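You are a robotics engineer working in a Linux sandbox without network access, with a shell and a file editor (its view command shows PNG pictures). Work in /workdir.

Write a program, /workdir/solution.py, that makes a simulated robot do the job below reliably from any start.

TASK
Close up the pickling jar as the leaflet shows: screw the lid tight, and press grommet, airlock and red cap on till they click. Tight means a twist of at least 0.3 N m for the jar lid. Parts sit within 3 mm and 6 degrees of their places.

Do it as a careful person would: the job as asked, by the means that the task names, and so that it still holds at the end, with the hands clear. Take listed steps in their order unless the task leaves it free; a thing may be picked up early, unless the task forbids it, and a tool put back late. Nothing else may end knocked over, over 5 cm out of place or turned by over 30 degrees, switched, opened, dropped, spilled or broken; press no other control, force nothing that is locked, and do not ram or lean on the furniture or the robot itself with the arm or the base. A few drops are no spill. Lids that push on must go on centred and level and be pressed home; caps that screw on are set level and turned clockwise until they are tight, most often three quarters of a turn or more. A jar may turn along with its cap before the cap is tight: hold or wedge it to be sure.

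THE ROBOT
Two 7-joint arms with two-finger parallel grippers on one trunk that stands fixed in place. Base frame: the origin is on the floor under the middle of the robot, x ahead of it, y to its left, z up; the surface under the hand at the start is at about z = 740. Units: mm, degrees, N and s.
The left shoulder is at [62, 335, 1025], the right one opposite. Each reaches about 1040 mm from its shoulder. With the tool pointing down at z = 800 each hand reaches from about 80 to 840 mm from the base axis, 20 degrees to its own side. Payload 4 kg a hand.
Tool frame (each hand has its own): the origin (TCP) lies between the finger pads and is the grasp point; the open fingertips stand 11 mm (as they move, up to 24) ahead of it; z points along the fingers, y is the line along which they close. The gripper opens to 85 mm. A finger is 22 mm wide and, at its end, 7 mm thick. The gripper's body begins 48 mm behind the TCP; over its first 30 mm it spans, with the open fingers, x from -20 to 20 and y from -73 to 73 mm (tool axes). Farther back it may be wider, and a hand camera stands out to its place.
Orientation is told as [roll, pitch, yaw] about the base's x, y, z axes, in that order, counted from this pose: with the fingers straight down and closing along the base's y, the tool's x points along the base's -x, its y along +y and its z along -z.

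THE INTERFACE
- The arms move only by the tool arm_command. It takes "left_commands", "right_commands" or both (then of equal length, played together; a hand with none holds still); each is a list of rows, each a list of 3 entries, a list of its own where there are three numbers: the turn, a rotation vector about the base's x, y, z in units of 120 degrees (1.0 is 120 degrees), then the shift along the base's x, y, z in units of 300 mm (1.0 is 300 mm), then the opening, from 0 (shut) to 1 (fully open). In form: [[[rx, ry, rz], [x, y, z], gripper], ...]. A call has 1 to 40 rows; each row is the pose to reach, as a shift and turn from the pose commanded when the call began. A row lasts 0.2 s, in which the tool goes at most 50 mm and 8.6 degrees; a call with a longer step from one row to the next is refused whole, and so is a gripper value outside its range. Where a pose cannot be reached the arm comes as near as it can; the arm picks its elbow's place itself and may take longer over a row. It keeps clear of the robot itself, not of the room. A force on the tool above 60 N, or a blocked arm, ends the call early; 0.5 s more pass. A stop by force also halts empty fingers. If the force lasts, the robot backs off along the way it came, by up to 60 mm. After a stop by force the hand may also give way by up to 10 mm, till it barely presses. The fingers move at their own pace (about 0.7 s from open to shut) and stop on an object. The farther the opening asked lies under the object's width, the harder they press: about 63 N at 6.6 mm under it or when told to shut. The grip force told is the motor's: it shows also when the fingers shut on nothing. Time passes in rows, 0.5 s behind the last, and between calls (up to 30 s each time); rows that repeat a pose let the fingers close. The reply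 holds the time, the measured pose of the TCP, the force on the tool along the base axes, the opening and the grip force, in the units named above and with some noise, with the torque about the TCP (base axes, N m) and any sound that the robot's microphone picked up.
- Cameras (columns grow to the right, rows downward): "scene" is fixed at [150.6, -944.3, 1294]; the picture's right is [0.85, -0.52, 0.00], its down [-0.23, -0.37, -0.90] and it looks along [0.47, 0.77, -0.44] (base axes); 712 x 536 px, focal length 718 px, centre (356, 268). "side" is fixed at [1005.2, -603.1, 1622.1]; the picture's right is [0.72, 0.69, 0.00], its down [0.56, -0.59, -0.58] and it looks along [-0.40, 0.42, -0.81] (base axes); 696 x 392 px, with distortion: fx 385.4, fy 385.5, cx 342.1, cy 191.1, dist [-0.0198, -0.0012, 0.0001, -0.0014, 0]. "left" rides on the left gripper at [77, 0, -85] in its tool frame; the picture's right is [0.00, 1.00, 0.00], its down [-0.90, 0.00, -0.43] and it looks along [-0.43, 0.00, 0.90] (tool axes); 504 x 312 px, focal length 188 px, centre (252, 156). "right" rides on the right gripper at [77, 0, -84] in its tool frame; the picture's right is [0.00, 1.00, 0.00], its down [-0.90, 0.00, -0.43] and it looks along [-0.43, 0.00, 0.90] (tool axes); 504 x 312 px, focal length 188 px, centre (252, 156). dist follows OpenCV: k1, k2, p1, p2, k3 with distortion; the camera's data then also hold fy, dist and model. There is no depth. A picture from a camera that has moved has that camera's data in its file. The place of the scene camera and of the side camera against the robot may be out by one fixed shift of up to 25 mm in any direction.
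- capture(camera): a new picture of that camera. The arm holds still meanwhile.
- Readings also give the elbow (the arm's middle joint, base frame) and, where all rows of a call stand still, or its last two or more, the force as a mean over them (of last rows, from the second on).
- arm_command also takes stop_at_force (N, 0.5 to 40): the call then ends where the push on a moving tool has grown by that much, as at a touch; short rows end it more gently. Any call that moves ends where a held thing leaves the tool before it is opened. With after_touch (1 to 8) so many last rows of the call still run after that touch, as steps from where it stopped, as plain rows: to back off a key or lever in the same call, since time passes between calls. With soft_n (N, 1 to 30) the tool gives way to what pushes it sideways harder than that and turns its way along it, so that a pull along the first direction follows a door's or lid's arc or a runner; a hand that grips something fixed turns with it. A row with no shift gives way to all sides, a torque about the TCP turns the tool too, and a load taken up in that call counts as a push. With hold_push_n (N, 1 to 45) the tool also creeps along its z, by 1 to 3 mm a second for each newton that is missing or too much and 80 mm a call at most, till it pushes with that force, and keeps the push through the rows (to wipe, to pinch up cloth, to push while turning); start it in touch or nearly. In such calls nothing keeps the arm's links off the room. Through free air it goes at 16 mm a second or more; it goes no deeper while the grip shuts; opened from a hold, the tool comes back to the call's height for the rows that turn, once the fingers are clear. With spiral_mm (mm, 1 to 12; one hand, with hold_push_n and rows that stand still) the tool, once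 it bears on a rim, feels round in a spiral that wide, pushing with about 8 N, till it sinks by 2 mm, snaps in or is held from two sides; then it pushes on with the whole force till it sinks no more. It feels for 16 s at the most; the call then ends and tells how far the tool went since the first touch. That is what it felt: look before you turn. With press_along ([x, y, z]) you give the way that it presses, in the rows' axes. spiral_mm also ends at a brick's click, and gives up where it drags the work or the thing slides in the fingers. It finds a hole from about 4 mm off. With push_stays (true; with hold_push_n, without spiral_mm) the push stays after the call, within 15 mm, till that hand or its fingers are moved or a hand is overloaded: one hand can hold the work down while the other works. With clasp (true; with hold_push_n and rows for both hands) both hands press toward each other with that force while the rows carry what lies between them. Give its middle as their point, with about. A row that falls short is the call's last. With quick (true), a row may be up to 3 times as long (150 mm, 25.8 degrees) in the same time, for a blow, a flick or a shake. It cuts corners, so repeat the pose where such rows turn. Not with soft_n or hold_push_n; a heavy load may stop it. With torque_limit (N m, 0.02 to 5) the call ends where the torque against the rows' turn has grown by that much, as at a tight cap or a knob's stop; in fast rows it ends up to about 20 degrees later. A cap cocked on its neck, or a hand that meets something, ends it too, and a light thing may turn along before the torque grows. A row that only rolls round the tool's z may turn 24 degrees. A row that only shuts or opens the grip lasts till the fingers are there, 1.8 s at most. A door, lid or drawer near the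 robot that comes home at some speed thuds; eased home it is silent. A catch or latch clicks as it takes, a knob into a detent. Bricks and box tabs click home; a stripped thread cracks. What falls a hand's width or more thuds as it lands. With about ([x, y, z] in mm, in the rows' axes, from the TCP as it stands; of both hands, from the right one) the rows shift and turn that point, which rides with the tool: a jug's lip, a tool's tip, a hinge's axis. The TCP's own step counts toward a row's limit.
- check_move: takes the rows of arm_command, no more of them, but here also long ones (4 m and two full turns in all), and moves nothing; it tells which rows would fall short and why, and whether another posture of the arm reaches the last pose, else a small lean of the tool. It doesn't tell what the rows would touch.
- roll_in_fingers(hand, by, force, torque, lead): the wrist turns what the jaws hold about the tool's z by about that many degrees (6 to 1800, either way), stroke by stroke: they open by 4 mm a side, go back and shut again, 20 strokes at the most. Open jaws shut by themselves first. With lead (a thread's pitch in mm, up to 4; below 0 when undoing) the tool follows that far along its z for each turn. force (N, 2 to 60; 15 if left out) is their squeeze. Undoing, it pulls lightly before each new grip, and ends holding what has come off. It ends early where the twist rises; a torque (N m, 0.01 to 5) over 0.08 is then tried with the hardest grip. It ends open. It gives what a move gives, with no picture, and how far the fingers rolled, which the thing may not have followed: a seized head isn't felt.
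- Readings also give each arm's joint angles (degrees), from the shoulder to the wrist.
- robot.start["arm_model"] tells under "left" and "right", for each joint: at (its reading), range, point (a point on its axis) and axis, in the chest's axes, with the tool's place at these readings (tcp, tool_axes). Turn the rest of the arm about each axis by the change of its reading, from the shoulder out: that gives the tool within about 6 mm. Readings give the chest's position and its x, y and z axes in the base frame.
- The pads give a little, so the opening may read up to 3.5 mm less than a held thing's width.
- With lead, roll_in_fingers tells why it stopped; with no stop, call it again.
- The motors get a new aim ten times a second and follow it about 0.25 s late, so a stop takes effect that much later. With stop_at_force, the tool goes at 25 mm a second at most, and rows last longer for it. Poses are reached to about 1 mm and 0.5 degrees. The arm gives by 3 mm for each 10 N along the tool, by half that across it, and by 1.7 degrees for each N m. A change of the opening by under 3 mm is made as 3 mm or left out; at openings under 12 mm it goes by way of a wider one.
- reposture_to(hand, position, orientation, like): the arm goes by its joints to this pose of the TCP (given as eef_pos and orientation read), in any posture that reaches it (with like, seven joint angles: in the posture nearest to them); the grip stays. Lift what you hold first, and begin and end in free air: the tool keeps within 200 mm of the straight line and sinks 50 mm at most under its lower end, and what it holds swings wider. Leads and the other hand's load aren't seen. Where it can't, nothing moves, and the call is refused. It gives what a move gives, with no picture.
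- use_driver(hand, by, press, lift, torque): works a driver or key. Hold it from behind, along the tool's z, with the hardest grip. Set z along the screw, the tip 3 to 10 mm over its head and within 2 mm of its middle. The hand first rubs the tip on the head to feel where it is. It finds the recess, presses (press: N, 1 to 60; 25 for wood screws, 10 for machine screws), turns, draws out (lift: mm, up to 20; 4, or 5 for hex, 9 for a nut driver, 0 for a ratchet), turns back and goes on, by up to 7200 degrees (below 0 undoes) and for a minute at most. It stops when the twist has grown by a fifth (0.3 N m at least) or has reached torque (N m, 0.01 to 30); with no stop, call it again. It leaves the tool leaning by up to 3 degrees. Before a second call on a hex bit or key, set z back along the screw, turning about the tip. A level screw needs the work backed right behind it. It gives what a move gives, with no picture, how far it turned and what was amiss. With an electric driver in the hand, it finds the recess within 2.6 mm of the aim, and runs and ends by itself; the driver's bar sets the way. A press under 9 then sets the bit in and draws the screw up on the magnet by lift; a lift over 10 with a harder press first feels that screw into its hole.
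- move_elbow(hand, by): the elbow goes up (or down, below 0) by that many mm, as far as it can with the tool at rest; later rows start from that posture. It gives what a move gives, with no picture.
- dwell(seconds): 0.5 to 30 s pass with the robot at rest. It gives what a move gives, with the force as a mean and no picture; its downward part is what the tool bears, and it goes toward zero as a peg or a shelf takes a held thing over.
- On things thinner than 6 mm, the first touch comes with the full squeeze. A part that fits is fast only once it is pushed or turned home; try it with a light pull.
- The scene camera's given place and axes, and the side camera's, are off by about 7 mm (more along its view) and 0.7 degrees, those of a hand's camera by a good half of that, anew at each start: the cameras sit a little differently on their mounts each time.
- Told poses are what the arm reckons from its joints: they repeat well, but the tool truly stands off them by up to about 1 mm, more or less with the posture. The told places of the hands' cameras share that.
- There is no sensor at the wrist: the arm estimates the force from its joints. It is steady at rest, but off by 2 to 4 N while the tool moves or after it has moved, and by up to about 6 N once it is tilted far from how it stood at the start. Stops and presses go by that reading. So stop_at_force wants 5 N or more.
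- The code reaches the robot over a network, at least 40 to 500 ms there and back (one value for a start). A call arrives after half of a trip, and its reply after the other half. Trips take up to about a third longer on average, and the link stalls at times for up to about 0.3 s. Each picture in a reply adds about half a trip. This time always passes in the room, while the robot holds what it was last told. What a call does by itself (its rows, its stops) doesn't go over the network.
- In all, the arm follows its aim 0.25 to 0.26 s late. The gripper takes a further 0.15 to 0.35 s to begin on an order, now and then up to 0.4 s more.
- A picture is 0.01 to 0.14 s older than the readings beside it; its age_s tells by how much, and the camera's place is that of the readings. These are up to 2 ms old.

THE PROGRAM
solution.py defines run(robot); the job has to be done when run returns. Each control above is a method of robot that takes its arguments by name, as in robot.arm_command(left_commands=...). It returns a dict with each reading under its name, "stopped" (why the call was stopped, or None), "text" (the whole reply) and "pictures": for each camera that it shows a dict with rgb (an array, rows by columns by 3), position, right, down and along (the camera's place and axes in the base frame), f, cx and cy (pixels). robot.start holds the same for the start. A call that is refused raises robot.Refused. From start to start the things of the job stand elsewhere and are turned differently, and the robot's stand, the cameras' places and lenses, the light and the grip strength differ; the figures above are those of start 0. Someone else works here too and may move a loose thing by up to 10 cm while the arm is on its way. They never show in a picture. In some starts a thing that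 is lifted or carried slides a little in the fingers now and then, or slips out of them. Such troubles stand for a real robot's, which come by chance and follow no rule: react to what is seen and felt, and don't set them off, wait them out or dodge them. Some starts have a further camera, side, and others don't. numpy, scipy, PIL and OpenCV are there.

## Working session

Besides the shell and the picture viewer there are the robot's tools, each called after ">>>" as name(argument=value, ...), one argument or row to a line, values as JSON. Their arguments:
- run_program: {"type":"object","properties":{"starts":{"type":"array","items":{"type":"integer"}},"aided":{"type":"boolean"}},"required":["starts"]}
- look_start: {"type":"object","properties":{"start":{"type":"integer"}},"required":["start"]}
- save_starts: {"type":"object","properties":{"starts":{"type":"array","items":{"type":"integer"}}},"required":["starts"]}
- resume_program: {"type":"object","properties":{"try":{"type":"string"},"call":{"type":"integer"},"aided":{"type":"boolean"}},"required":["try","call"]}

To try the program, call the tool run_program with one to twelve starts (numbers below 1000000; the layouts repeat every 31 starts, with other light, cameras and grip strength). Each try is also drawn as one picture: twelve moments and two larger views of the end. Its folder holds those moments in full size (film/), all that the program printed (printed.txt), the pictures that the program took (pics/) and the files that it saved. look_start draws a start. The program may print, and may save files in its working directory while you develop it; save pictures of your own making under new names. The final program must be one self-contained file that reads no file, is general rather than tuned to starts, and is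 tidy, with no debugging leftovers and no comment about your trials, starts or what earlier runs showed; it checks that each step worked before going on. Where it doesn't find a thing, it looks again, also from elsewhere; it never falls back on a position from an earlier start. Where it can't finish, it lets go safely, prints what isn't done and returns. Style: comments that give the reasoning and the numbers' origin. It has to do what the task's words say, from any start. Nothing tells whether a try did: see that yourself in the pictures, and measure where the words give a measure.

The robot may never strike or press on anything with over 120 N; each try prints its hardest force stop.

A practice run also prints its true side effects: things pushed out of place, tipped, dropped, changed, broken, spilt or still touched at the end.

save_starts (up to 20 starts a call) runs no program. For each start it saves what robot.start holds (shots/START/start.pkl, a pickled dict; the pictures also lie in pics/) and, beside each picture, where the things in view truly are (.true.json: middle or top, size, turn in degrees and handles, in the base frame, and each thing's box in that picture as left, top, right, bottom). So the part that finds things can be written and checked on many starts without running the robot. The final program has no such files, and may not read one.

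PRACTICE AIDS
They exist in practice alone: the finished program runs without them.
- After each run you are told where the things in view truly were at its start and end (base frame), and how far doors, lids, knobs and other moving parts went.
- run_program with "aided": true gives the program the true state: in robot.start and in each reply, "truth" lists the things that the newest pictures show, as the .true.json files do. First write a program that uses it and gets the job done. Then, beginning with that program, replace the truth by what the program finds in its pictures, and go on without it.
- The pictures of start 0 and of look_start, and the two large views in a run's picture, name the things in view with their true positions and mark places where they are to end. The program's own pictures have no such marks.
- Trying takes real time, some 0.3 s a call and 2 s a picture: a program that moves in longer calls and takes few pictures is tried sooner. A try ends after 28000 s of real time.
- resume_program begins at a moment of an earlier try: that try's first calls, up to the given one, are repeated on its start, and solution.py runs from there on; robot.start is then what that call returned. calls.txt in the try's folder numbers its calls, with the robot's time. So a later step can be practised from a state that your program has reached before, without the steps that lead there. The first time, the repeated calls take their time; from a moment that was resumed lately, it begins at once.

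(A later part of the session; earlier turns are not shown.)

>>> run_program(
  starts=[146,147,148,149,150,151,152,153,154],
  aided=true,
)

```text
start 146: the program ran to its end; ended at 71 s after 44 calls; force stops 0; side effects: none; picture: runs/011_start146/film.png
truly, at the start (base frame, mm): glass weight middle [590.0, -131.0, 751.0], turned -141.0 degrees; jar gasket middle [657.0, 276.0, 749.0], turned 150.0 degrees; float cup middle [535.0, -300.0, 756.0], turned 106.0 degrees; jar lid middle [759.0, 38.0, 762.0], turned -171.0 degrees; grommet middle [535.0, -398.0, 748.0], turned 107.0 degrees; airlock middle [640.0, -287.0, 765.0], turned -123.0 degrees; airlock cap middle [767.0, -184.0, 746.0], turned -63.0 degrees; spout middle [576.0, -625.0, 801.0], turned -90.0 degrees; carbon cartridge middle [685.0, -595.0, 785.0], turned -90.0 degrees; inlet elbow middle [589.0, -685.0, 766.0], turned -90.0 degrees
truly, at the end (base frame, mm): glass weight middle [590.0, -131.0, 751.0], turned -141.0 degrees; jar gasket middle [657.0, 276.0, 749.0], turned 150.0 degrees; float cup middle [535.0, -300.0, 756.0], turned 106.0 degrees; jar lid middle [759.0, 38.0, 762.0], turned -171.0 degrees; grommet middle [535.0, -398.0, 748.0], turned 107.0 degrees; airlock middle [640.0, -287.0, 765.0], turned -123.0 degrees; airlock cap middle [767.0, -184.0, 746.0], turned -63.0 degrees; pickling jar middle [700.0, -100.0, 797.0], turned -90.0 degrees; airlock board middle [673.0, -336.0, 757.0], turned -92.0 degrees; lid board middle [676.0, 146.0, 744.0], turned -90.0 degrees; pickling jar leaflet middle [932.0, 117.0, 873.0], turned -91.0 degrees; valve leaflet middle [921.0, -320.0, 873.0], turned 90.0 degrees

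start 147: the program ran to its end; ended at 101 s after 44 calls; force stops 0; side effects: none; picture: runs/011_start147/film.png
truly, at the start (base frame, mm): glass weight middle [626.0, 193.0, 751.0], turned 14.0 degrees; jar gasket middle [795.0, -100.0, 745.0], turned -123.0 degrees; float cup middle [601.0, -184.0, 756.0], turned -147.0 degrees; jar lid middle [592.0, -33.0, 764.0], turned -76.0 degrees; grommet middle [639.0, -548.0, 748.0], turned 138.0 degrees; airlock middle [547.0, -301.0, 757.0], turned -168.0 degrees; airlock cap middle [746.0, -576.0, 746.0], turned 39.0 degrees; lid board middle [681.0, 45.0, 744.0], turned -77.0 degrees; pickling jar middle [700.0, -200.0, 797.0], turned -90.0 degrees
truly, at the end (base frame, mm): glass weight middle [626.0, 193.0, 751.0], turned 14.0 degrees; jar gasket middle [795.0, -100.0, 745.0], turned -123.0 degrees; float cup middle [601.0, -184.0, 756.0], turned -147.0 degrees; jar lid middle [592.0, -33.0, 764.0], turned -76.0 degrees; grommet middle [639.0, -548.0, 748.0], turned 138.0 degrees; airlock middle [547.0, -301.0, 757.0], turned -168.0 degrees; airlock cap middle [746.0, -576.0, 746.0], turned 39.0 degrees; pickling jar middle [700.0, -200.0, 797.0], turned -90.0 degrees; airlock board middle [684.0, -414.0, 757.0], turned -94.0 degrees; lid board middle [681.0, 45.0, 744.0], turned -77.0 degrees; valve leaflet middle [921.0, -420.0, 873.0], turned 90.0 degrees; pickling jar leaflet middle [953.0, 22.0, 873.0], turned -89.0 degrees

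start 148: the program ran to its end; ended at 75 s after 44 calls; force stops 0; side effects: none; picture: runs/011_start148/film.png
truly, at the start (base frame, mm): glass weight middle [691.0, 235.0, 759.0], turned 170.0 degrees; jar gasket middle [585.0, 48.0, 753.0], turned 121.0 degrees; float cup middle [587.0, -225.0, 756.0], turned 53.0 degrees; jar lid middle [746.0, 58.0, 765.0], turned 130.0 degrees; grommet middle [735.0, -363.0, 756.0], turned 97.0 degrees; airlock middle [724.0, -272.0, 764.0], turned -177.0 degrees; airlock cap middle [577.0, -43.0, 746.0], turned 24.0 degrees; spout middle [576.0, -625.0, 801.0], turned -90.0 degrees; airlock board middle [686.0, -369.0, 757.0], turned -91.0 degrees; carbon cartridge middle [685.0, -595.0, 785.0], turned -90.0 degrees; lid board middle [657.0, 133.0, 744.0], turned -84.0 degrees; inlet elbow middle [589.0, -685.0, 766.0], turned -90.0 degrees; mineral cartridge middle [695.0, -665.0, 785.0], turned -90.0 degrees; pickling jar middle [700.0, -100.0, 797.0], turned -90.0 degrees; fittings board middle [595.0, -710.0, 751.0], turned -90.0 degrees; drain stopper middle [595.0, -740.0, 762.0], turned -90.0 degrees
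truly, at the end (base frame, mm): glass weight middle [691.0, 235.0, 759.0], turned 170.0 degrees; jar gasket middle [585.0, 48.0, 753.0], turned 121.0 degrees; float cup middle [587.0, -225.0, 756.0], turned 53.0 degrees; jar lid middle [746.0, 58.0, 765.0], turned 130.0 degrees; grommet middle [735.0, -363.0, 756.0], turned 97.0 degrees; airlock middle [724.0, -272.0, 764.0], turned -177.0 degrees; airlock cap middle [577.0, -43.0, 746.0], turned 24.0 degrees; pickling jar middle [700.0, -100.0, 797.0], turned -90.0 degrees; lid board middle [657.0, 133.0, 744.0], turned -84.0 degrees; airlock board middle [686.0, -369.0, 757.0], turned -91.0 degrees; pickling jar leaflet middle [919.0, 120.0, 873.0], turned -90.0 degrees; valve leaflet middle [921.0, -320.0, 873.0], turned 90.0 degrees

start 149: the program ran to its end; ended at 84 s after 44 calls; force stops 0; side effects: none; picture: runs/011_start149/film.png
truly, at the start (base frame, mm): glass weight middle [581.0, -114.0, 751.0], turned -26.0 degrees; jar gasket middle [751.0, 89.0, 753.0], turned -132.0 degrees; float cup middle [567.0, -206.0, 750.0], turned -141.0 degrees; jar lid middle [751.0, 203.0, 765.0], turned 125.0 degrees; grommet middle [542.0, -395.0, 748.0], turned -2.0 degrees; airlock middle [736.0, -340.0, 765.0], turned -128.0 degrees; airlock cap middle [748.0, -484.0, 746.0], turned 46.0 degrees; spout middle [576.0, -625.0, 801.0], turned -90.0 degrees; pickling jar middle [700.0, -100.0, 797.0], turned -90.0 degrees; lid board middle [666.0, 138.0, 744.0], turned -82.0 degrees
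truly, at the end (base frame, mm): glass weight middle [581.0, -114.0, 751.0], turned -26.0 degrees; jar gasket middle [751.0, 89.0, 753.0], turned -132.0 degrees; float cup middle [567.0, -206.0, 750.0], turned -141.0 degrees; jar lid middle [751.0, 203.0, 765.0], turned 125.0 degrees; grommet middle [542.0, -395.0, 748.0], turned -2.0 degrees; airlock middle [736.0, -340.0, 765.0], turned -128.0 degrees; airlock cap middle [748.0, -484.0, 746.0], turned 46.0 degrees; pickling jar middle [700.0, -100.0, 797.0], turned -90.0 degrees; airlock board middle [673.0, -321.0, 757.0], turned -89.0 degrees; lid board middle [666.0, 138.0, 744.0], turned -82.0 degrees; pickling jar leaflet middle [923.0, 127.0, 873.0], turned -89.0 degrees; valve leaflet middle [921.0, -320.0, 873.0], turned 90.0 degrees

start 150: the program ran to its end; ended at 78 s after 44 calls; force stops 0; side effects: none; picture: runs/011_start150/film.png
truly, at the start (base frame, mm): glass weight middle [760.0, 17.0, 759.0], turned 179.0 degrees; jar gasket middle [551.0, 6.0, 749.0], turned -70.0 degrees; float cup middle [573.0, -102.0, 756.0], turned 98.0 degrees; jar lid middle [725.0, 148.0, 765.0], turned 4.0 degrees; grommet middle [690.0, -357.0, 756.0], turned -125.0 degrees; airlock middle [751.0, -194.0, 757.0], turned -151.0 degrees; airlock cap middle [663.0, -450.0, 754.0], turned -11.0 degrees; lid board middle [672.0, 119.0, 744.0], turned -93.0 degrees; pickling jar middle [700.0, -100.0, 797.0], turned -90.0 degrees; airlock board middle [680.0, -364.0, 757.0], turned -101.0 degrees; spout middle [576.0, -625.0, 801.0], turned -90.0 degrees
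truly, at the end (base frame, mm): glass weight middle [760.0, 17.0, 759.0], turned 179.0 degrees; jar gasket middle [551.0, 6.0, 749.0], turned -70.0 degrees; float cup middle [573.0, -102.0, 756.0], turned 98.0 degrees; jar lid middle [725.0, 148.0, 765.0], turned 4.0 degrees; grommet middle [690.0, -357.0, 756.0], turned -125.0 degrees; airlock middle [751.0, -194.0, 757.0], turned -151.0 degrees; airlock cap middle [663.0, -450.0, 754.0], turned -11.0 degrees; pickling jar middle [700.0, -100.0, 797.0], turned -90.0 degrees; lid board middle [672.0, 119.0, 744.0], turned -93.0 degrees; airlock board middle [680.0, -364.0, 757.0], turned -101.0 degrees; valve leaflet middle [921.0, -320.0, 873.0], turned 90.0 degrees; pickling jar leaflet middle [955.0, 129.0, 873.0], turned -91.0 degrees

start 151: the program ran to its end; ended at 77 s after 44 calls; force stops 0; side effects: none; picture: runs/011_start151/film.png
truly, at the start (base frame, mm): glass weight middle [741.0, 70.0, 759.0], turned -6.0 degrees; jar gasket middle [574.0, 70.0, 750.0], turned -105.0 degrees; float cup middle [524.0, -269.0, 756.0], turned -130.0 degrees; jar lid middle [746.0, 228.0, 765.0], turned 56.0 degrees; grommet middle [582.0, -87.0, 748.0], turned 21.0 degrees; airlock middle [776.0, -416.0, 757.0], turned -22.0 degrees; airlock cap middle [579.0, -478.0, 750.0], turned 56.0 degrees; pickling jar middle [700.0, -100.0, 797.0], turned -90.0 degrees; lid board middle [688.0, 148.0, 744.0], turned -90.0 degrees; airlock board middle [660.0, -372.0, 757.0], turned -83.0 degrees; pickling jar leaflet middle [921.0, 120.0, 873.0], turned -88.0 degrees
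truly, at the end (base frame, mm): glass weight middle [741.0, 70.0, 759.0], turned -6.0 degrees; jar gasket middle [574.0, 70.0, 750.0], turned -105.0 degrees; float cup middle [524.0, -269.0, 756.0], turned -130.0 degrees; jar lid middle [746.0, 228.0, 765.0], turned 56.0 degrees; grommet middle [582.0, -87.0, 748.0], turned 21.0 degrees; airlock middle [776.0, -416.0, 757.0], turned -22.0 degrees; airlock cap middle [579.0, -478.0, 750.0], turned 56.0 degrees; pickling jar middle [700.0, -100.0, 797.0], turned -90.0 degrees; lid board middle [688.0, 148.0, 744.0], turned -90.0 degrees; airlock board middle [660.0, -372.0, 757.0], turned -83.0 degrees; pickling jar leaflet middle [921.0, 120.0, 873.0], turned -88.0 degrees; valve leaflet middle [921.0, -320.0, 873.0], turned 90.0 degrees

start 152: the program ran to its end; ended at 84 s after 44 calls; force stops 0; side effects: none; picture: runs/011_start152/film.png
truly, at the start (base frame, mm): glass weight middle [579.0, -146.0, 751.0], turned -155.0 degrees; jar gasket middle [562.0, 79.0, 753.0], turned 177.0 degrees; float cup middle [679.0, -87.0, 756.0], turned 172.0 degrees; jar lid middle [558.0, -14.0, 764.0], turned -178.0 degrees; grommet middle [551.0, -223.0, 748.0], turned 12.0 degrees; airlock middle [673.0, -313.0, 765.0], turned 36.0 degrees; airlock cap middle [622.0, -470.0, 754.0], turned -45.0 degrees; lid board middle [651.0, 67.0, 744.0], turned -81.0 degrees; spout middle [576.0, -725.0, 801.0], turned -90.0 degrees; airlock board middle [708.0, -397.0, 757.0], turned -88.0 degrees; pickling jar middle [700.0, -200.0, 797.0], turned -90.0 degrees; pickling jar leaflet middle [901.0, 20.0, 873.0], turned -87.0 degrees
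truly, at the end (base frame, mm): glass weight middle [579.0, -146.0, 751.0], turned -155.0 degrees; jar gasket middle [562.0, 79.0, 753.0], turned 177.0 degrees; float cup middle [679.0, -87.0, 756.0], turned 172.0 degrees; jar lid middle [558.0, -14.0, 764.0], turned -178.0 degrees; grommet middle [551.0, -223.0, 748.0], turned 12.0 degrees; airlock middle [673.0, -313.0, 765.0], turned 36.0 degrees; airlock cap middle [622.0, -470.0, 754.0], turned -45.0 degrees; pickling jar middle [700.0, -200.0, 797.0], turned -90.0 degrees; airlock board middle [708.0, -397.0, 757.0], turned -88.0 degrees; lid board middle [651.0, 67.0, 744.0], turned -81.0 degrees; pickling jar leaflet middle [901.0, 20.0, 873.0], turned -87.0 degrees; valve leaflet middle [921.0, -420.0, 873.0], turned 90.0 degrees

start 153: the program ran to its end; ended at 73 s after 44 calls; force stops 0; side effects: none; picture: runs/011_start153/film.png
truly, at the start (base frame, mm): glass weight middle [596.0, -27.0, 756.0], turned -155.0 degrees; jar gasket middle [593.0, -201.0, 745.0], turned 142.0 degrees; float cup middle [687.0, -368.0, 764.0], turned -112.0 degrees; jar lid middle [663.0, 105.0, 765.0], turned 173.0 degrees; grommet middle [619.0, -396.0, 756.0], turned 44.0 degrees; airlock middle [522.0, -226.0, 757.0], turned 127.0 degrees; airlock cap middle [685.0, -499.0, 754.0], turned 32.0 degrees; spout middle [576.0, -675.0, 801.0], turned -90.0 degrees; carbon cartridge middle [685.0, -645.0, 785.0], turned -90.0 degrees; inlet elbow middle [589.0, -735.0, 766.0], turned -90.0 degrees; airlock board middle [706.0, -408.0, 757.0], turned -83.0 degrees; mineral cartridge middle [695.0, -715.0, 785.0], turned -90.0 degrees; fittings board middle [595.0, -760.0, 751.0], turned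 -90.0 degrees; drain stopper middle [595.0, -790.0, 762.0], turned -90.0 degrees
truly, at the end (base frame, mm): glass weight middle [596.0, -27.0, 756.0], turned -155.0 degrees; jar gasket middle [593.0, -201.0, 745.0], turned 142.0 degrees; float cup middle [687.0, -368.0, 764.0], turned -112.0 degrees; jar lid middle [699.0, 48.0, 765.0], turned 171.0 degrees; grommet middle [619.0, -396.0, 756.0], turned 44.0 degrees; airlock middle [522.0, -226.0, 757.0], turned 127.0 degrees; airlock cap middle [685.0, -499.0, 754.0], turned 32.0 degrees; pickling jar middle [700.0, -150.0, 797.0], turned -90.0 degrees; lid board middle [666.0, 87.0, 744.0], turned -100.0 degrees; airlock board middle [706.0, -408.0, 757.0], turned -83.0 degrees; pickling jar leaflet middle [924.0, 79.0, 873.0], turned -91.0 degrees; valve leaflet middle [921.0, -370.0, 873.0], turned 90.0 degrees

start 154: the program ran to its end; ended at 80 s after 44 calls; force stops 0; side effects: none; picture: runs/011_start154/film.png
truly, at the start (base frame, mm): glass weight middle [586.0, -197.0, 751.0], turned -20.0 degrees; jar gasket middle [666.0, 107.0, 753.0], turned 165.0 degrees; float cup middle [536.0, -339.0, 750.0], turned -98.0 degrees; jar lid middle [573.0, -109.0, 757.0], turned -166.0 degrees; grommet middle [547.0, -317.0, 750.0], turned 48.0 degrees; airlock middle [753.0, -244.0, 757.0], turned -93.0 degrees; airlock cap middle [612.0, -413.0, 754.0], turned 142.0 degrees; spout middle [576.0, -675.0, 801.0], turned -90.0 degrees; carbon cartridge middle [685.0, -645.0, 785.0], turned -90.0 degrees; inlet elbow middle [589.0, -735.0, 766.0], turned -90.0 degrees; mineral cartridge middle [695.0, -715.0, 785.0], turned -90.0 degrees; fittings board middle [595.0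, -760.0, 751.0], turned -90.0 degrees; drain stopper middle [595.0, -790.0, 762.0], turned -90.0 degrees; airlock board middle [635.0, -401.0, 757.0], turned -97.0 degrees; sediment cartridge middle [685.0, -785.0, 785.0], turned -90.0 degrees; tap knob middle [595.0, -840.0, 758.0], turned -90.0 degrees
truly, at the end (base frame, mm): glass weight middle [549.0, -244.0, 751.0], turned -22.0 degrees; jar gasket middle [666.0, 107.0, 753.0], turned 165.0 degrees; float cup middle [536.0, -339.0, 750.0], turned -98.0 degrees; jar lid middle [573.0, -109.0, 757.0], turned -166.0 degrees; grommet middle [547.0, -317.0, 750.0], turned 48.0 degrees; airlock middle [753.0, -244.0, 757.0], turned -93.0 degrees; airlock cap middle [612.0, -413.0, 754.0], turned 142.0 degrees; pickling jar middle [700.0, -150.0, 797.0], turned -90.0 degrees; lid board middle [676.0, 56.0, 744.0], turned -90.0 degrees; airlock board middle [635.0, -401.0, 757.0], turned -97.0 degrees; pickling jar leaflet middle [900.0, 73.0, 873.0], turned -87.0 degrees; valve leaflet middle [921.0, -370.0, 873.0], turned 90.0 degrees
```

```bash
cd /workdir && ls
```

```text
allt.pkl
ba.pkl
ba.py
cal.pkl
cal.py
cst.py
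dat.py
e2.py
e3.py
e4.py
e5.py
e6.py
fing.py
fing2.py
lib0.py
mont.py
ortho.py
pics
runs
short.sh
shots
solution.py
src
start0
t1.py
t2.py
t3.py
t4.py
t5.py
t6.py
t7.py
t8.py
t9.py
tab.py
v
vlog.py
```

```bash
cd /workdir && cat src/eye.py && ls src runs
```

```text
import cv2
import numpy as np
from scipy import ndimage
from scipy.spatial.transform import Rotation

UP = np.array([0.0, 0.0, 1.0])
DOWN_AXES = np.diag([-1.0, 1.0, -1.0])
def unit(v):
    v = np.asarray(v, float)
    return v / max(np.linalg.norm(v), 1e-9)
def norm(v):
    return float(np.linalg.norm(v))
def turn(vector):
    return Rotation.from_rotvec(np.asarray(vector, float), degrees=True).as_matrix()
def angle(a, b):
    return float(np.degrees(np.arccos(np.clip(unit(a) @ unit(b), -1, 1))))
def across(axis):
    first = unit(np.cross(axis, [1, 0, 0] if abs(axis[0]) < 0.8 else [0, 1, 0]))
    return first, np.cross(axis, first)
def tip_ahead(width):
    return -32.85 + np.sqrt(57.15 ** 2 - (min(width, 86) / 2 - 5.9) ** 2)

COLOURS = {
    'wood': ((0.0, 0.0, 0.0), (0.10, 0.035, 0.35)),
    'other': ((-0.2, 0.0, 0.0), (0.5, 0.35, 1.0)),
    'pickles': ((-0.12, -0.13, -0.35), (0.10, 0.06, 0.35)),
    'neck': ((-0.29, -0.10, 0.05), (0.09, 0.045, 0.35)),
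    'weight': ((-0.40, -0.15, 0.15), (0.07, 0.05, 0.3)),
    'gasket': ((0.42, 0.15, -0.2), (0.14, 0.09, 0.3)),
    'lid': ((-0.29, 0.04, 0.55), (0.055, 0.035, 0.25)),
    'grommet': ((-0.3, 0.06, -1.3), (0.10, 0.06, 0.45)),
    'airlock': ((-0.45, 0.02, 0.45), (0.07, 0.035, 0.3)),
    'cup': ((0.62, -0.65, -0.1), (0.25, 0.22, 0.35)),
    'cap': ((0.35, 0.62, -0.35), (0.22, 0.2, 0.4)),
}
MIX = np.array([[0.5, 0, -0.5], [0.5, -1, 0.5], [1 / 3, 1 / 3, 1 / 3]], np.float32)

def density(tone, colour):
    mean, spread = COLOURS[colour]
    far = (((tone - np.float32(mean)) / np.float32(spread)) ** 2).sum(-1)
    return (1 + far / 8) ** -5.5 / np.prod(spread)

CAMERA_PLACE = np.array([77.0, 0.0, -84.6])
CAMERA_AXES = np.array([[0, 1, 0], [-0.9026, 0, -0.4305], [-0.4305, 0, 0.9026]])

class View:
    def __init__(self, picture, tool, width, shift=(0, 0, 0), twist=(0, 0, 0), table=740.0):
        self.rgb = picture['rgb'].astype(np.float32)
        self.f, self.centre = picture['f'], np.array([picture['cx'], picture['cy']]) - 0.5
        self.tool, self.width = tool, width
        self.mount(shift, twist)
        x, y = np.meshgrid(np.arange(520, 810, 6.0), np.arange(-600, 320, 6.0))
        uv, depth = self.project(np.c_[x.ravel(), y.ravel(), np.full(x.size, table)])
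        seen = self.shows(uv, depth)
        tone = np.log(self.rgb + 10) @ MIX.T
        wood = self.sample(tone, uv[seen]) if seen.sum() > 30 else tone.reshape(-1, 3)
        self.tone = tone - np.median(wood, axis=0)
        self.maps = {}

    def mount(self, shift, twist):
        axes = self.tool[1]
        self.place = self.tool[0] + axes @ (CAMERA_PLACE + shift)
        self.axes = CAMERA_AXES @ (axes @ turn(twist)).T
        hand = np.zeros(self.rgb.shape[:2], np.uint8)
        y, z = self.width / 2, tip_ahead(self.width)
        for s in (1, -1):
            pad = [(x, s * (y + t), z - d) for x in (-12, 12) for t in (-1, 8) for d in (-1, 38)]
            back = [(x, s * (y + t), z - d) for x in (-8, 8) for t, d in ((7, 3), (15, 12), (15, 38))]
            link = [(x, s * b, c) for x in (-20, 20) for b, c in
                    ((y + 1, z - 36), (y + 18, z - 26), (y + 34, z - 50), (75, -70), (8, -80), (max(y - 12, 0), -50))]
            for piece in (pad + back, link):
                uv, _ = self.project(self.tool[0] + np.array(piece) @ axes.T)
                cv2.fillConvexPoly(hand, cv2.convexHull(np.round(uv).astype(np.int32)), 1)
        uv, _ = self.project(self.tool[0] + np.array([(x, y, z) for x in (-38, 38) for y in (-40, 40) for z in (-55, -80)]) @ axes.T)
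        cv2.fillConvexPoly(hand, cv2.convexHull(np.round(uv).astype(np.int32)), 1)
        self.hand = hand

    def project(self, points):
        local = (points - self.place) @ self.axes.T
        depth = local[..., 2]
        return local[..., :2] * (self.f / np.maximum(depth, 1.0))[..., None] + self.centre, depth

    def shows(self, uv, depth):
        rows, columns = self.hand.shape
        inside = (depth > 20) & np.all((uv > 1) & (uv < [columns - 2, rows - 2]), axis=-1)
        u, v = np.moveaxis(np.where(inside[..., None], np.round(uv), 0).astype(int), -1, 0)
        return inside & (self.hand[v, u] == 0)

    @staticmethod
    def sample(image, uv):
        grid = (uv if uv.ndim == 3 else uv[:, None]).astype(np.float32)
        values = cv2.remap(image, grid, None, cv2.INTER_LINEAR, borderMode=cv2.BORDER_REPLICATE)
        return values if uv.ndim == 3 else values[:, 0]

    def likeness(self, colour):
        if colour not in self.maps:
            own = density(self.tone, colour)
            rest = density(self.tone, 'other') + 2 * density(self.tone, 'wood') * (colour != 'wood')
            if colour == 'neck':
                rest += density(self.tone, 'pickles')
            self.maps[colour] = (own / (own + rest)).astype(np.float32)
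        return self.maps[colour]


STEPS = np.arange(-14, 14.1, 0.5)
SHARPNESS = np.array([[0.5, 0, -0.5], [0.5, -1, 0.5], [0.2, 0.2, 0.2]], np.float32)

def seek_edges(view, inside, uv, normal, reach):
    """For each outline point: offset of the likeliest edge along its normal (px) and its merit."""
    steps = np.arange(-reach - 3, reach + 3.1, 0.5)
    line = uv[:, None] + steps[None, :, None] * normal[:, None]
    colour = view.sample(view.rgb, line) @ SHARPNESS.T
    like = view.sample(inside, line)
    slope = np.linalg.norm(ndimage.gaussian_filter1d(colour, 1.3, axis=1, order=1), axis=2) * 2
    like = ndimage.uniform_filter1d(like, 4, axis=1)
    mid = slice(6, -6)
    peak = (slope[:, mid] >= slope[:, 5:-7]) & (slope[:, mid] > slope[:, 7:-5])
    merit = peak * slope[:, mid] / (slope[:, mid] + 3) * like[:, 2:-10] * (1 - 0.8 * like[:, 11:-1])
    best = np.argmax(merit * np.exp(-0.5 * (steps[mid] / (0.8 * reach)) ** 2), axis=1)
    rows = np.arange(len(uv))
    left, top, right = (slope[rows, best + k] for k in (5, 6, 7))
    fine = np.clip(0.25 * (left - right) / np.minimum(left - 2 * top + right, -1e-6), -0.25, 0.25)
    return steps[mid][best] + fine, merit[rows, best]


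def settle(rows, offset, merit, spread, back, reach):
    """Least-squares step that lays an outline on its edges, heeding strays less and less."""
    stiff = 1 / np.square(spread)
    step = np.zeros(len(stiff))
    for scale in reach * np.array([2, 1, 0.5, 0.35]):
        weight = merit / (1 + ((offset - rows @ step) / scale) ** 2) ** 2
        step = np.linalg.solve(rows.T * weight @ rows + np.diag(stiff), rows.T * weight @ offset + stiff * back)
    return step, offset - rows @ step


# solids (z0, z1, r) from the middle up the axis; bore (z0, z1, r)
SHAPES = {
    'neck': ([(-11.5, 11.5, 29.1)], [(11.5, 25.5)]),
    'weight': ([(-8.5, -3, 24.1), (-3, 11, 7.5)], []),
    'gasket': ([(3, 5, 29.1), (-5, 3, 24)], [(5, 21.1), (-5, 21.1)]),
    'lid': ([(-17, 1.4, 33.4), (1.4, 17, 18.3)], [(17, 8.3)]),
    'grommet': ([(1.2, 8.5, 11.3), (-8.5, 1.2, 7)], []),
    'airlock': ([(-15.2, 39.5, 16.2), (-39.5, -15.2, 4.2)], []),
    'cup': ([(-16.4, 16.4, 10.3)], []),
    'cap': ([(-5.5, 5, 19.9)], []),
}


class Body:
    def __init__(self, name, centre, axis=UP):
        self.name, self.centre, self.axis = name, np.array(centre, float), unit(axis)
        self.solids, self.mouths = SHAPES[name]
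        self.support, self.seen = 0.0, 0

    def crossed(self, eye, points, solid, margin, front=False):
        """Which rays from the eye through the points pass through a cylinder of this body."""
        low, high, radius = solid
        start, way = eye - self.centre, points - eye
        z, dz = start @ self.axis, way @ self.axis
        dz = np.where(np.abs(dz) < 1e-6, 1e-6, dz)
        ends = np.sort([(low - margin - z) / dz, (high + margin - z) / dz], axis=0)
        if front:
            ends[1] = np.minimum(ends[1], 1.0)
        start, way = start - z * self.axis, way - np.outer(dz, self.axis)
        t = np.clip(-(way @ start) / np.maximum((way ** 2).sum(1), 1e-9), ends[0], ends[1])
        return (ends[0] < ends[1]) & (np.linalg.norm(start + t[:, None] * way, axis=1) < radius + margin)

    def outline(self, eye, spacing):
        """Points of the outline as seen from the eye, and the outward normals of their lines of sight."""
        height = (eye - self.centre) @ self.axis
        out = eye - self.centre - height * self.axis
        first = unit(out) if norm(out) > 1e-3 else across(self.axis)[0]
        second = np.cross(self.axis, first)
        points, normals, tags = [], [], []

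        def rim(z, radius):
            phi = np.linspace(0, 2 * np.pi, max(12, int(2 * np.pi * radius / spacing)), endpoint=False)
            radial = np.outer(np.cos(phi), first) + np.outer(np.sin(phi), second)
            ring = self.centre + z * self.axis + radius * radial
            normal = np.cross(np.cross(self.axis, radial), ring - eye)
            return ring, normal, radial, norm(out) * np.cos(phi) > radius

        for i, (low, high, radius) in enumerate(self.solids):
            own = []
            for z, sign in ((high, 1), (low, -1)):
                ring, normal, radial, wall = rim(z, radius)
                keep = wall != (sign * (height - z) > 0)
                outward = np.sign((normal * (radial + sign * self.axis)).sum(1))[:, None]
                own.append((ring[keep], (normal * outward)[keep]))
            if norm(out) > 1.05 * radius:
                cos = radius / norm(out)
                z = np.arange(low + 1, high - 0.5, spacing * norm(eye - self.centre) / norm(out))
                for sin in np.sqrt(1 - cos ** 2) * np.array([1, -1]):
                    radial = cos * first + sin * second
                    own.append((self.centre + np.outer(z, self.axis) + radius * radial, np.tile(radial, (len(z), 1))))
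            ring, normal = (np.vstack(v) for v in zip(*own))
            keep = np.ones(len(ring), bool)
            for other in self.solids[:i] + self.solids[i + 1:]:
                keep &= ~self.crossed(eye, ring, other, 0.3)
            points.append(ring[keep])
            normals.append(normal[keep])
        for z, radius in self.mouths:
            if np.sign(z) * (height - z) > 0.3 * norm(out):
                ring, normal, radial, _ = rim(z, radius)
                points.append(ring)
                normals.append(-normal * np.sign((normal * radial).sum(1))[:, None])
        return np.vstack(points), np.vstack(normals)

    def edges(self, view, reach, hiding=()):
        points, normals = self.outline(view.place, 2.5 * norm(self.centre - view.place) / view.f)
        uv, depth = view.project(points)
        keep = view.shows(uv, depth)
        for other in hiding:
            for solid in other.solids:
                keep &= ~other.crossed(view.place, points, solid, 2.0, front=True)
        points, normals, uv, depth = points[keep], normals[keep], uv[keep], depth[keep]
        if len(points) < 4:
            return None
        flat = normals @ view.axes[:2].T
        size = np.maximum(np.linalg.norm(flat, axis=1), 1e-9)[:, None]
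        offset, merit = seek_edges(view, view.likeness(self.name), uv, flat / size, reach)
        return points, normals / size * (view.f / depth)[:, None], offset, merit, uv, flat / size

    def fit(self, views, reaches=(8, 8, 6, 4, 3, 2.5, 2.5), loose=(10.0, 20.0), hiding=()):
        centre, axis = self.centre.copy(), self.axis.copy()
        for reach in reaches:
            found = [e for e in (self.edges(view, reach, hiding) for view in views) if e]
            if not found:
                self.support, self.seen = 0.0, 0
                return self
            points, gain, offset, merit = (np.concatenate(v) for v in list(zip(*found))[:4])
            tips = np.array(across(self.axis))
            rows = np.c_[gain, np.cross(points - self.centre, gain) @ tips.T]
            spread = np.r_[np.ones(3) * loose[0], np.ones(2) * np.radians(loose[1])]
            back = np.r_[centre - self.centre, tips @ np.cross(self.axis, axis)]
            step, left = settle(rows, offset, merit, spread, back, reach)
            self.centre = self.centre + step[:3]
            self.axis = turn(np.degrees(step[3:] @ tips)) @ self.axis
        agree = merit * np.exp(-0.5 * (left / 0.7) ** 2)
        self.support, self.seen = float(agree.mean()), len(agree)
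        return self


HAND_EDGES = np.array([
    [(7.0, 42.62, 11.0), (-7.0, 42.62, 11.0)],
    [(-10.95, 42.66, 5.0), (-10.95, 42.66, -22.0)],
    [(9.75, 48.3, 9.3), (9.95, 43.9, 8.8)],
    [(10.7, 13.25, -48.55), (10.55, 8.75, -48.5)],
    [(17.2, 29.1, -49.35), (17.15, 22.65, -56.85)]])


def calibrate(views):
    """Shift (mm) and twist (degrees) of a hand camera on its mount, in tool axes, from its own open fingers."""
    share = np.linspace(0, 1, 8)[:, None]
    points, ways = [], []
    for side in (1, -1):
        for first, last in HAND_EDGES * [1, side, 1]:
            points.append(first + share * (last - first))
            ways.append(np.tile(side * (first - last), (len(share), 1)))
    points, ways = np.vstack(points), np.vstack(ways)

    def outline(view):
        place, axes = view.tool
        world = place + points @ axes.T
        normals = np.cross(ways @ axes.T, world - view.place)
        flat = normals @ view.axes[:2].T
        size = np.linalg.norm(flat, axis=1)[:, None]
        uv, depth = view.project(world)
        return world, uv, flat / size, normals / size * (view.f / depth)[:, None]

    grid = np.mgrid[-12:12.1:1.5, -12:12.1:1.5, -12:12.1:1.5].reshape(3, -1).T
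    contrast = -(grid ** 2).sum(1) / 50
    for view in views:
        view.mount((0, 0, 0), (0, 0, 0))
        world, _, normal, _ = outline(view)
        uv, _ = view.project(world - (grid @ view.tool[1].T)[:, None])
        light = cv2.GaussianBlur(view.tone[..., 2], (0, 0), 1.0)
        contrast += np.clip(view.sample(light, uv + 2 * normal) - view.sample(light, uv - 2 * normal), -0.3, 0.6).sum(1)
    mount = np.r_[grid[np.argmax(contrast)], 0, 0, 0]
    for reach in (5, 4, 3, 2, 2):
        found = []
        for view in views:
            view.mount(mount[:3], mount[3:])
            world, uv, normal, gain = outline(view)
            offset, merit = seek_edges(view, 0.8 - 0.6 * view.likeness('wood'), uv, normal, reach)
            rows = -np.c_[gain @ view.tool[1], np.radians(np.cross(world - view.place, gain) @ view.tool[1])]
            found.append((rows, offset, merit * (uv[:, 1] < len(view.rgb) - 5)))
        rows, offset, merit = (np.concatenate(v) for v in zip(*found))
        step, left = settle(rows, offset, merit, np.array([3, 3, 3, 0.25, 0.25, 0.25]) / 0.3, -mount, reach)
        mount += step
    calibrate.last=(uv,normal,offset,merit)
    return mount, float(np.mean(np.abs(left) < 0.5))
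runs:
002_start1
004_start0
005_start0
006_start0
006_start2
007_start2
007_start33
008_start2
008_start33
008_start64
008_start95
009_start124
009_start125
009_start126
009_start127
009_start128
009_start129
009_start130
009_start131
009_start132
009_start133
009_start134
009_start135
010_start136
010_start137
010_start138
010_start139
010_start140
010_start141
010_start142
010_start143
010_start144
010_start145
011_start146
011_start147
011_start148
011_start149
011_start150
011_start151
011_start152
011_start153
011_start154

src:
eye.py
```

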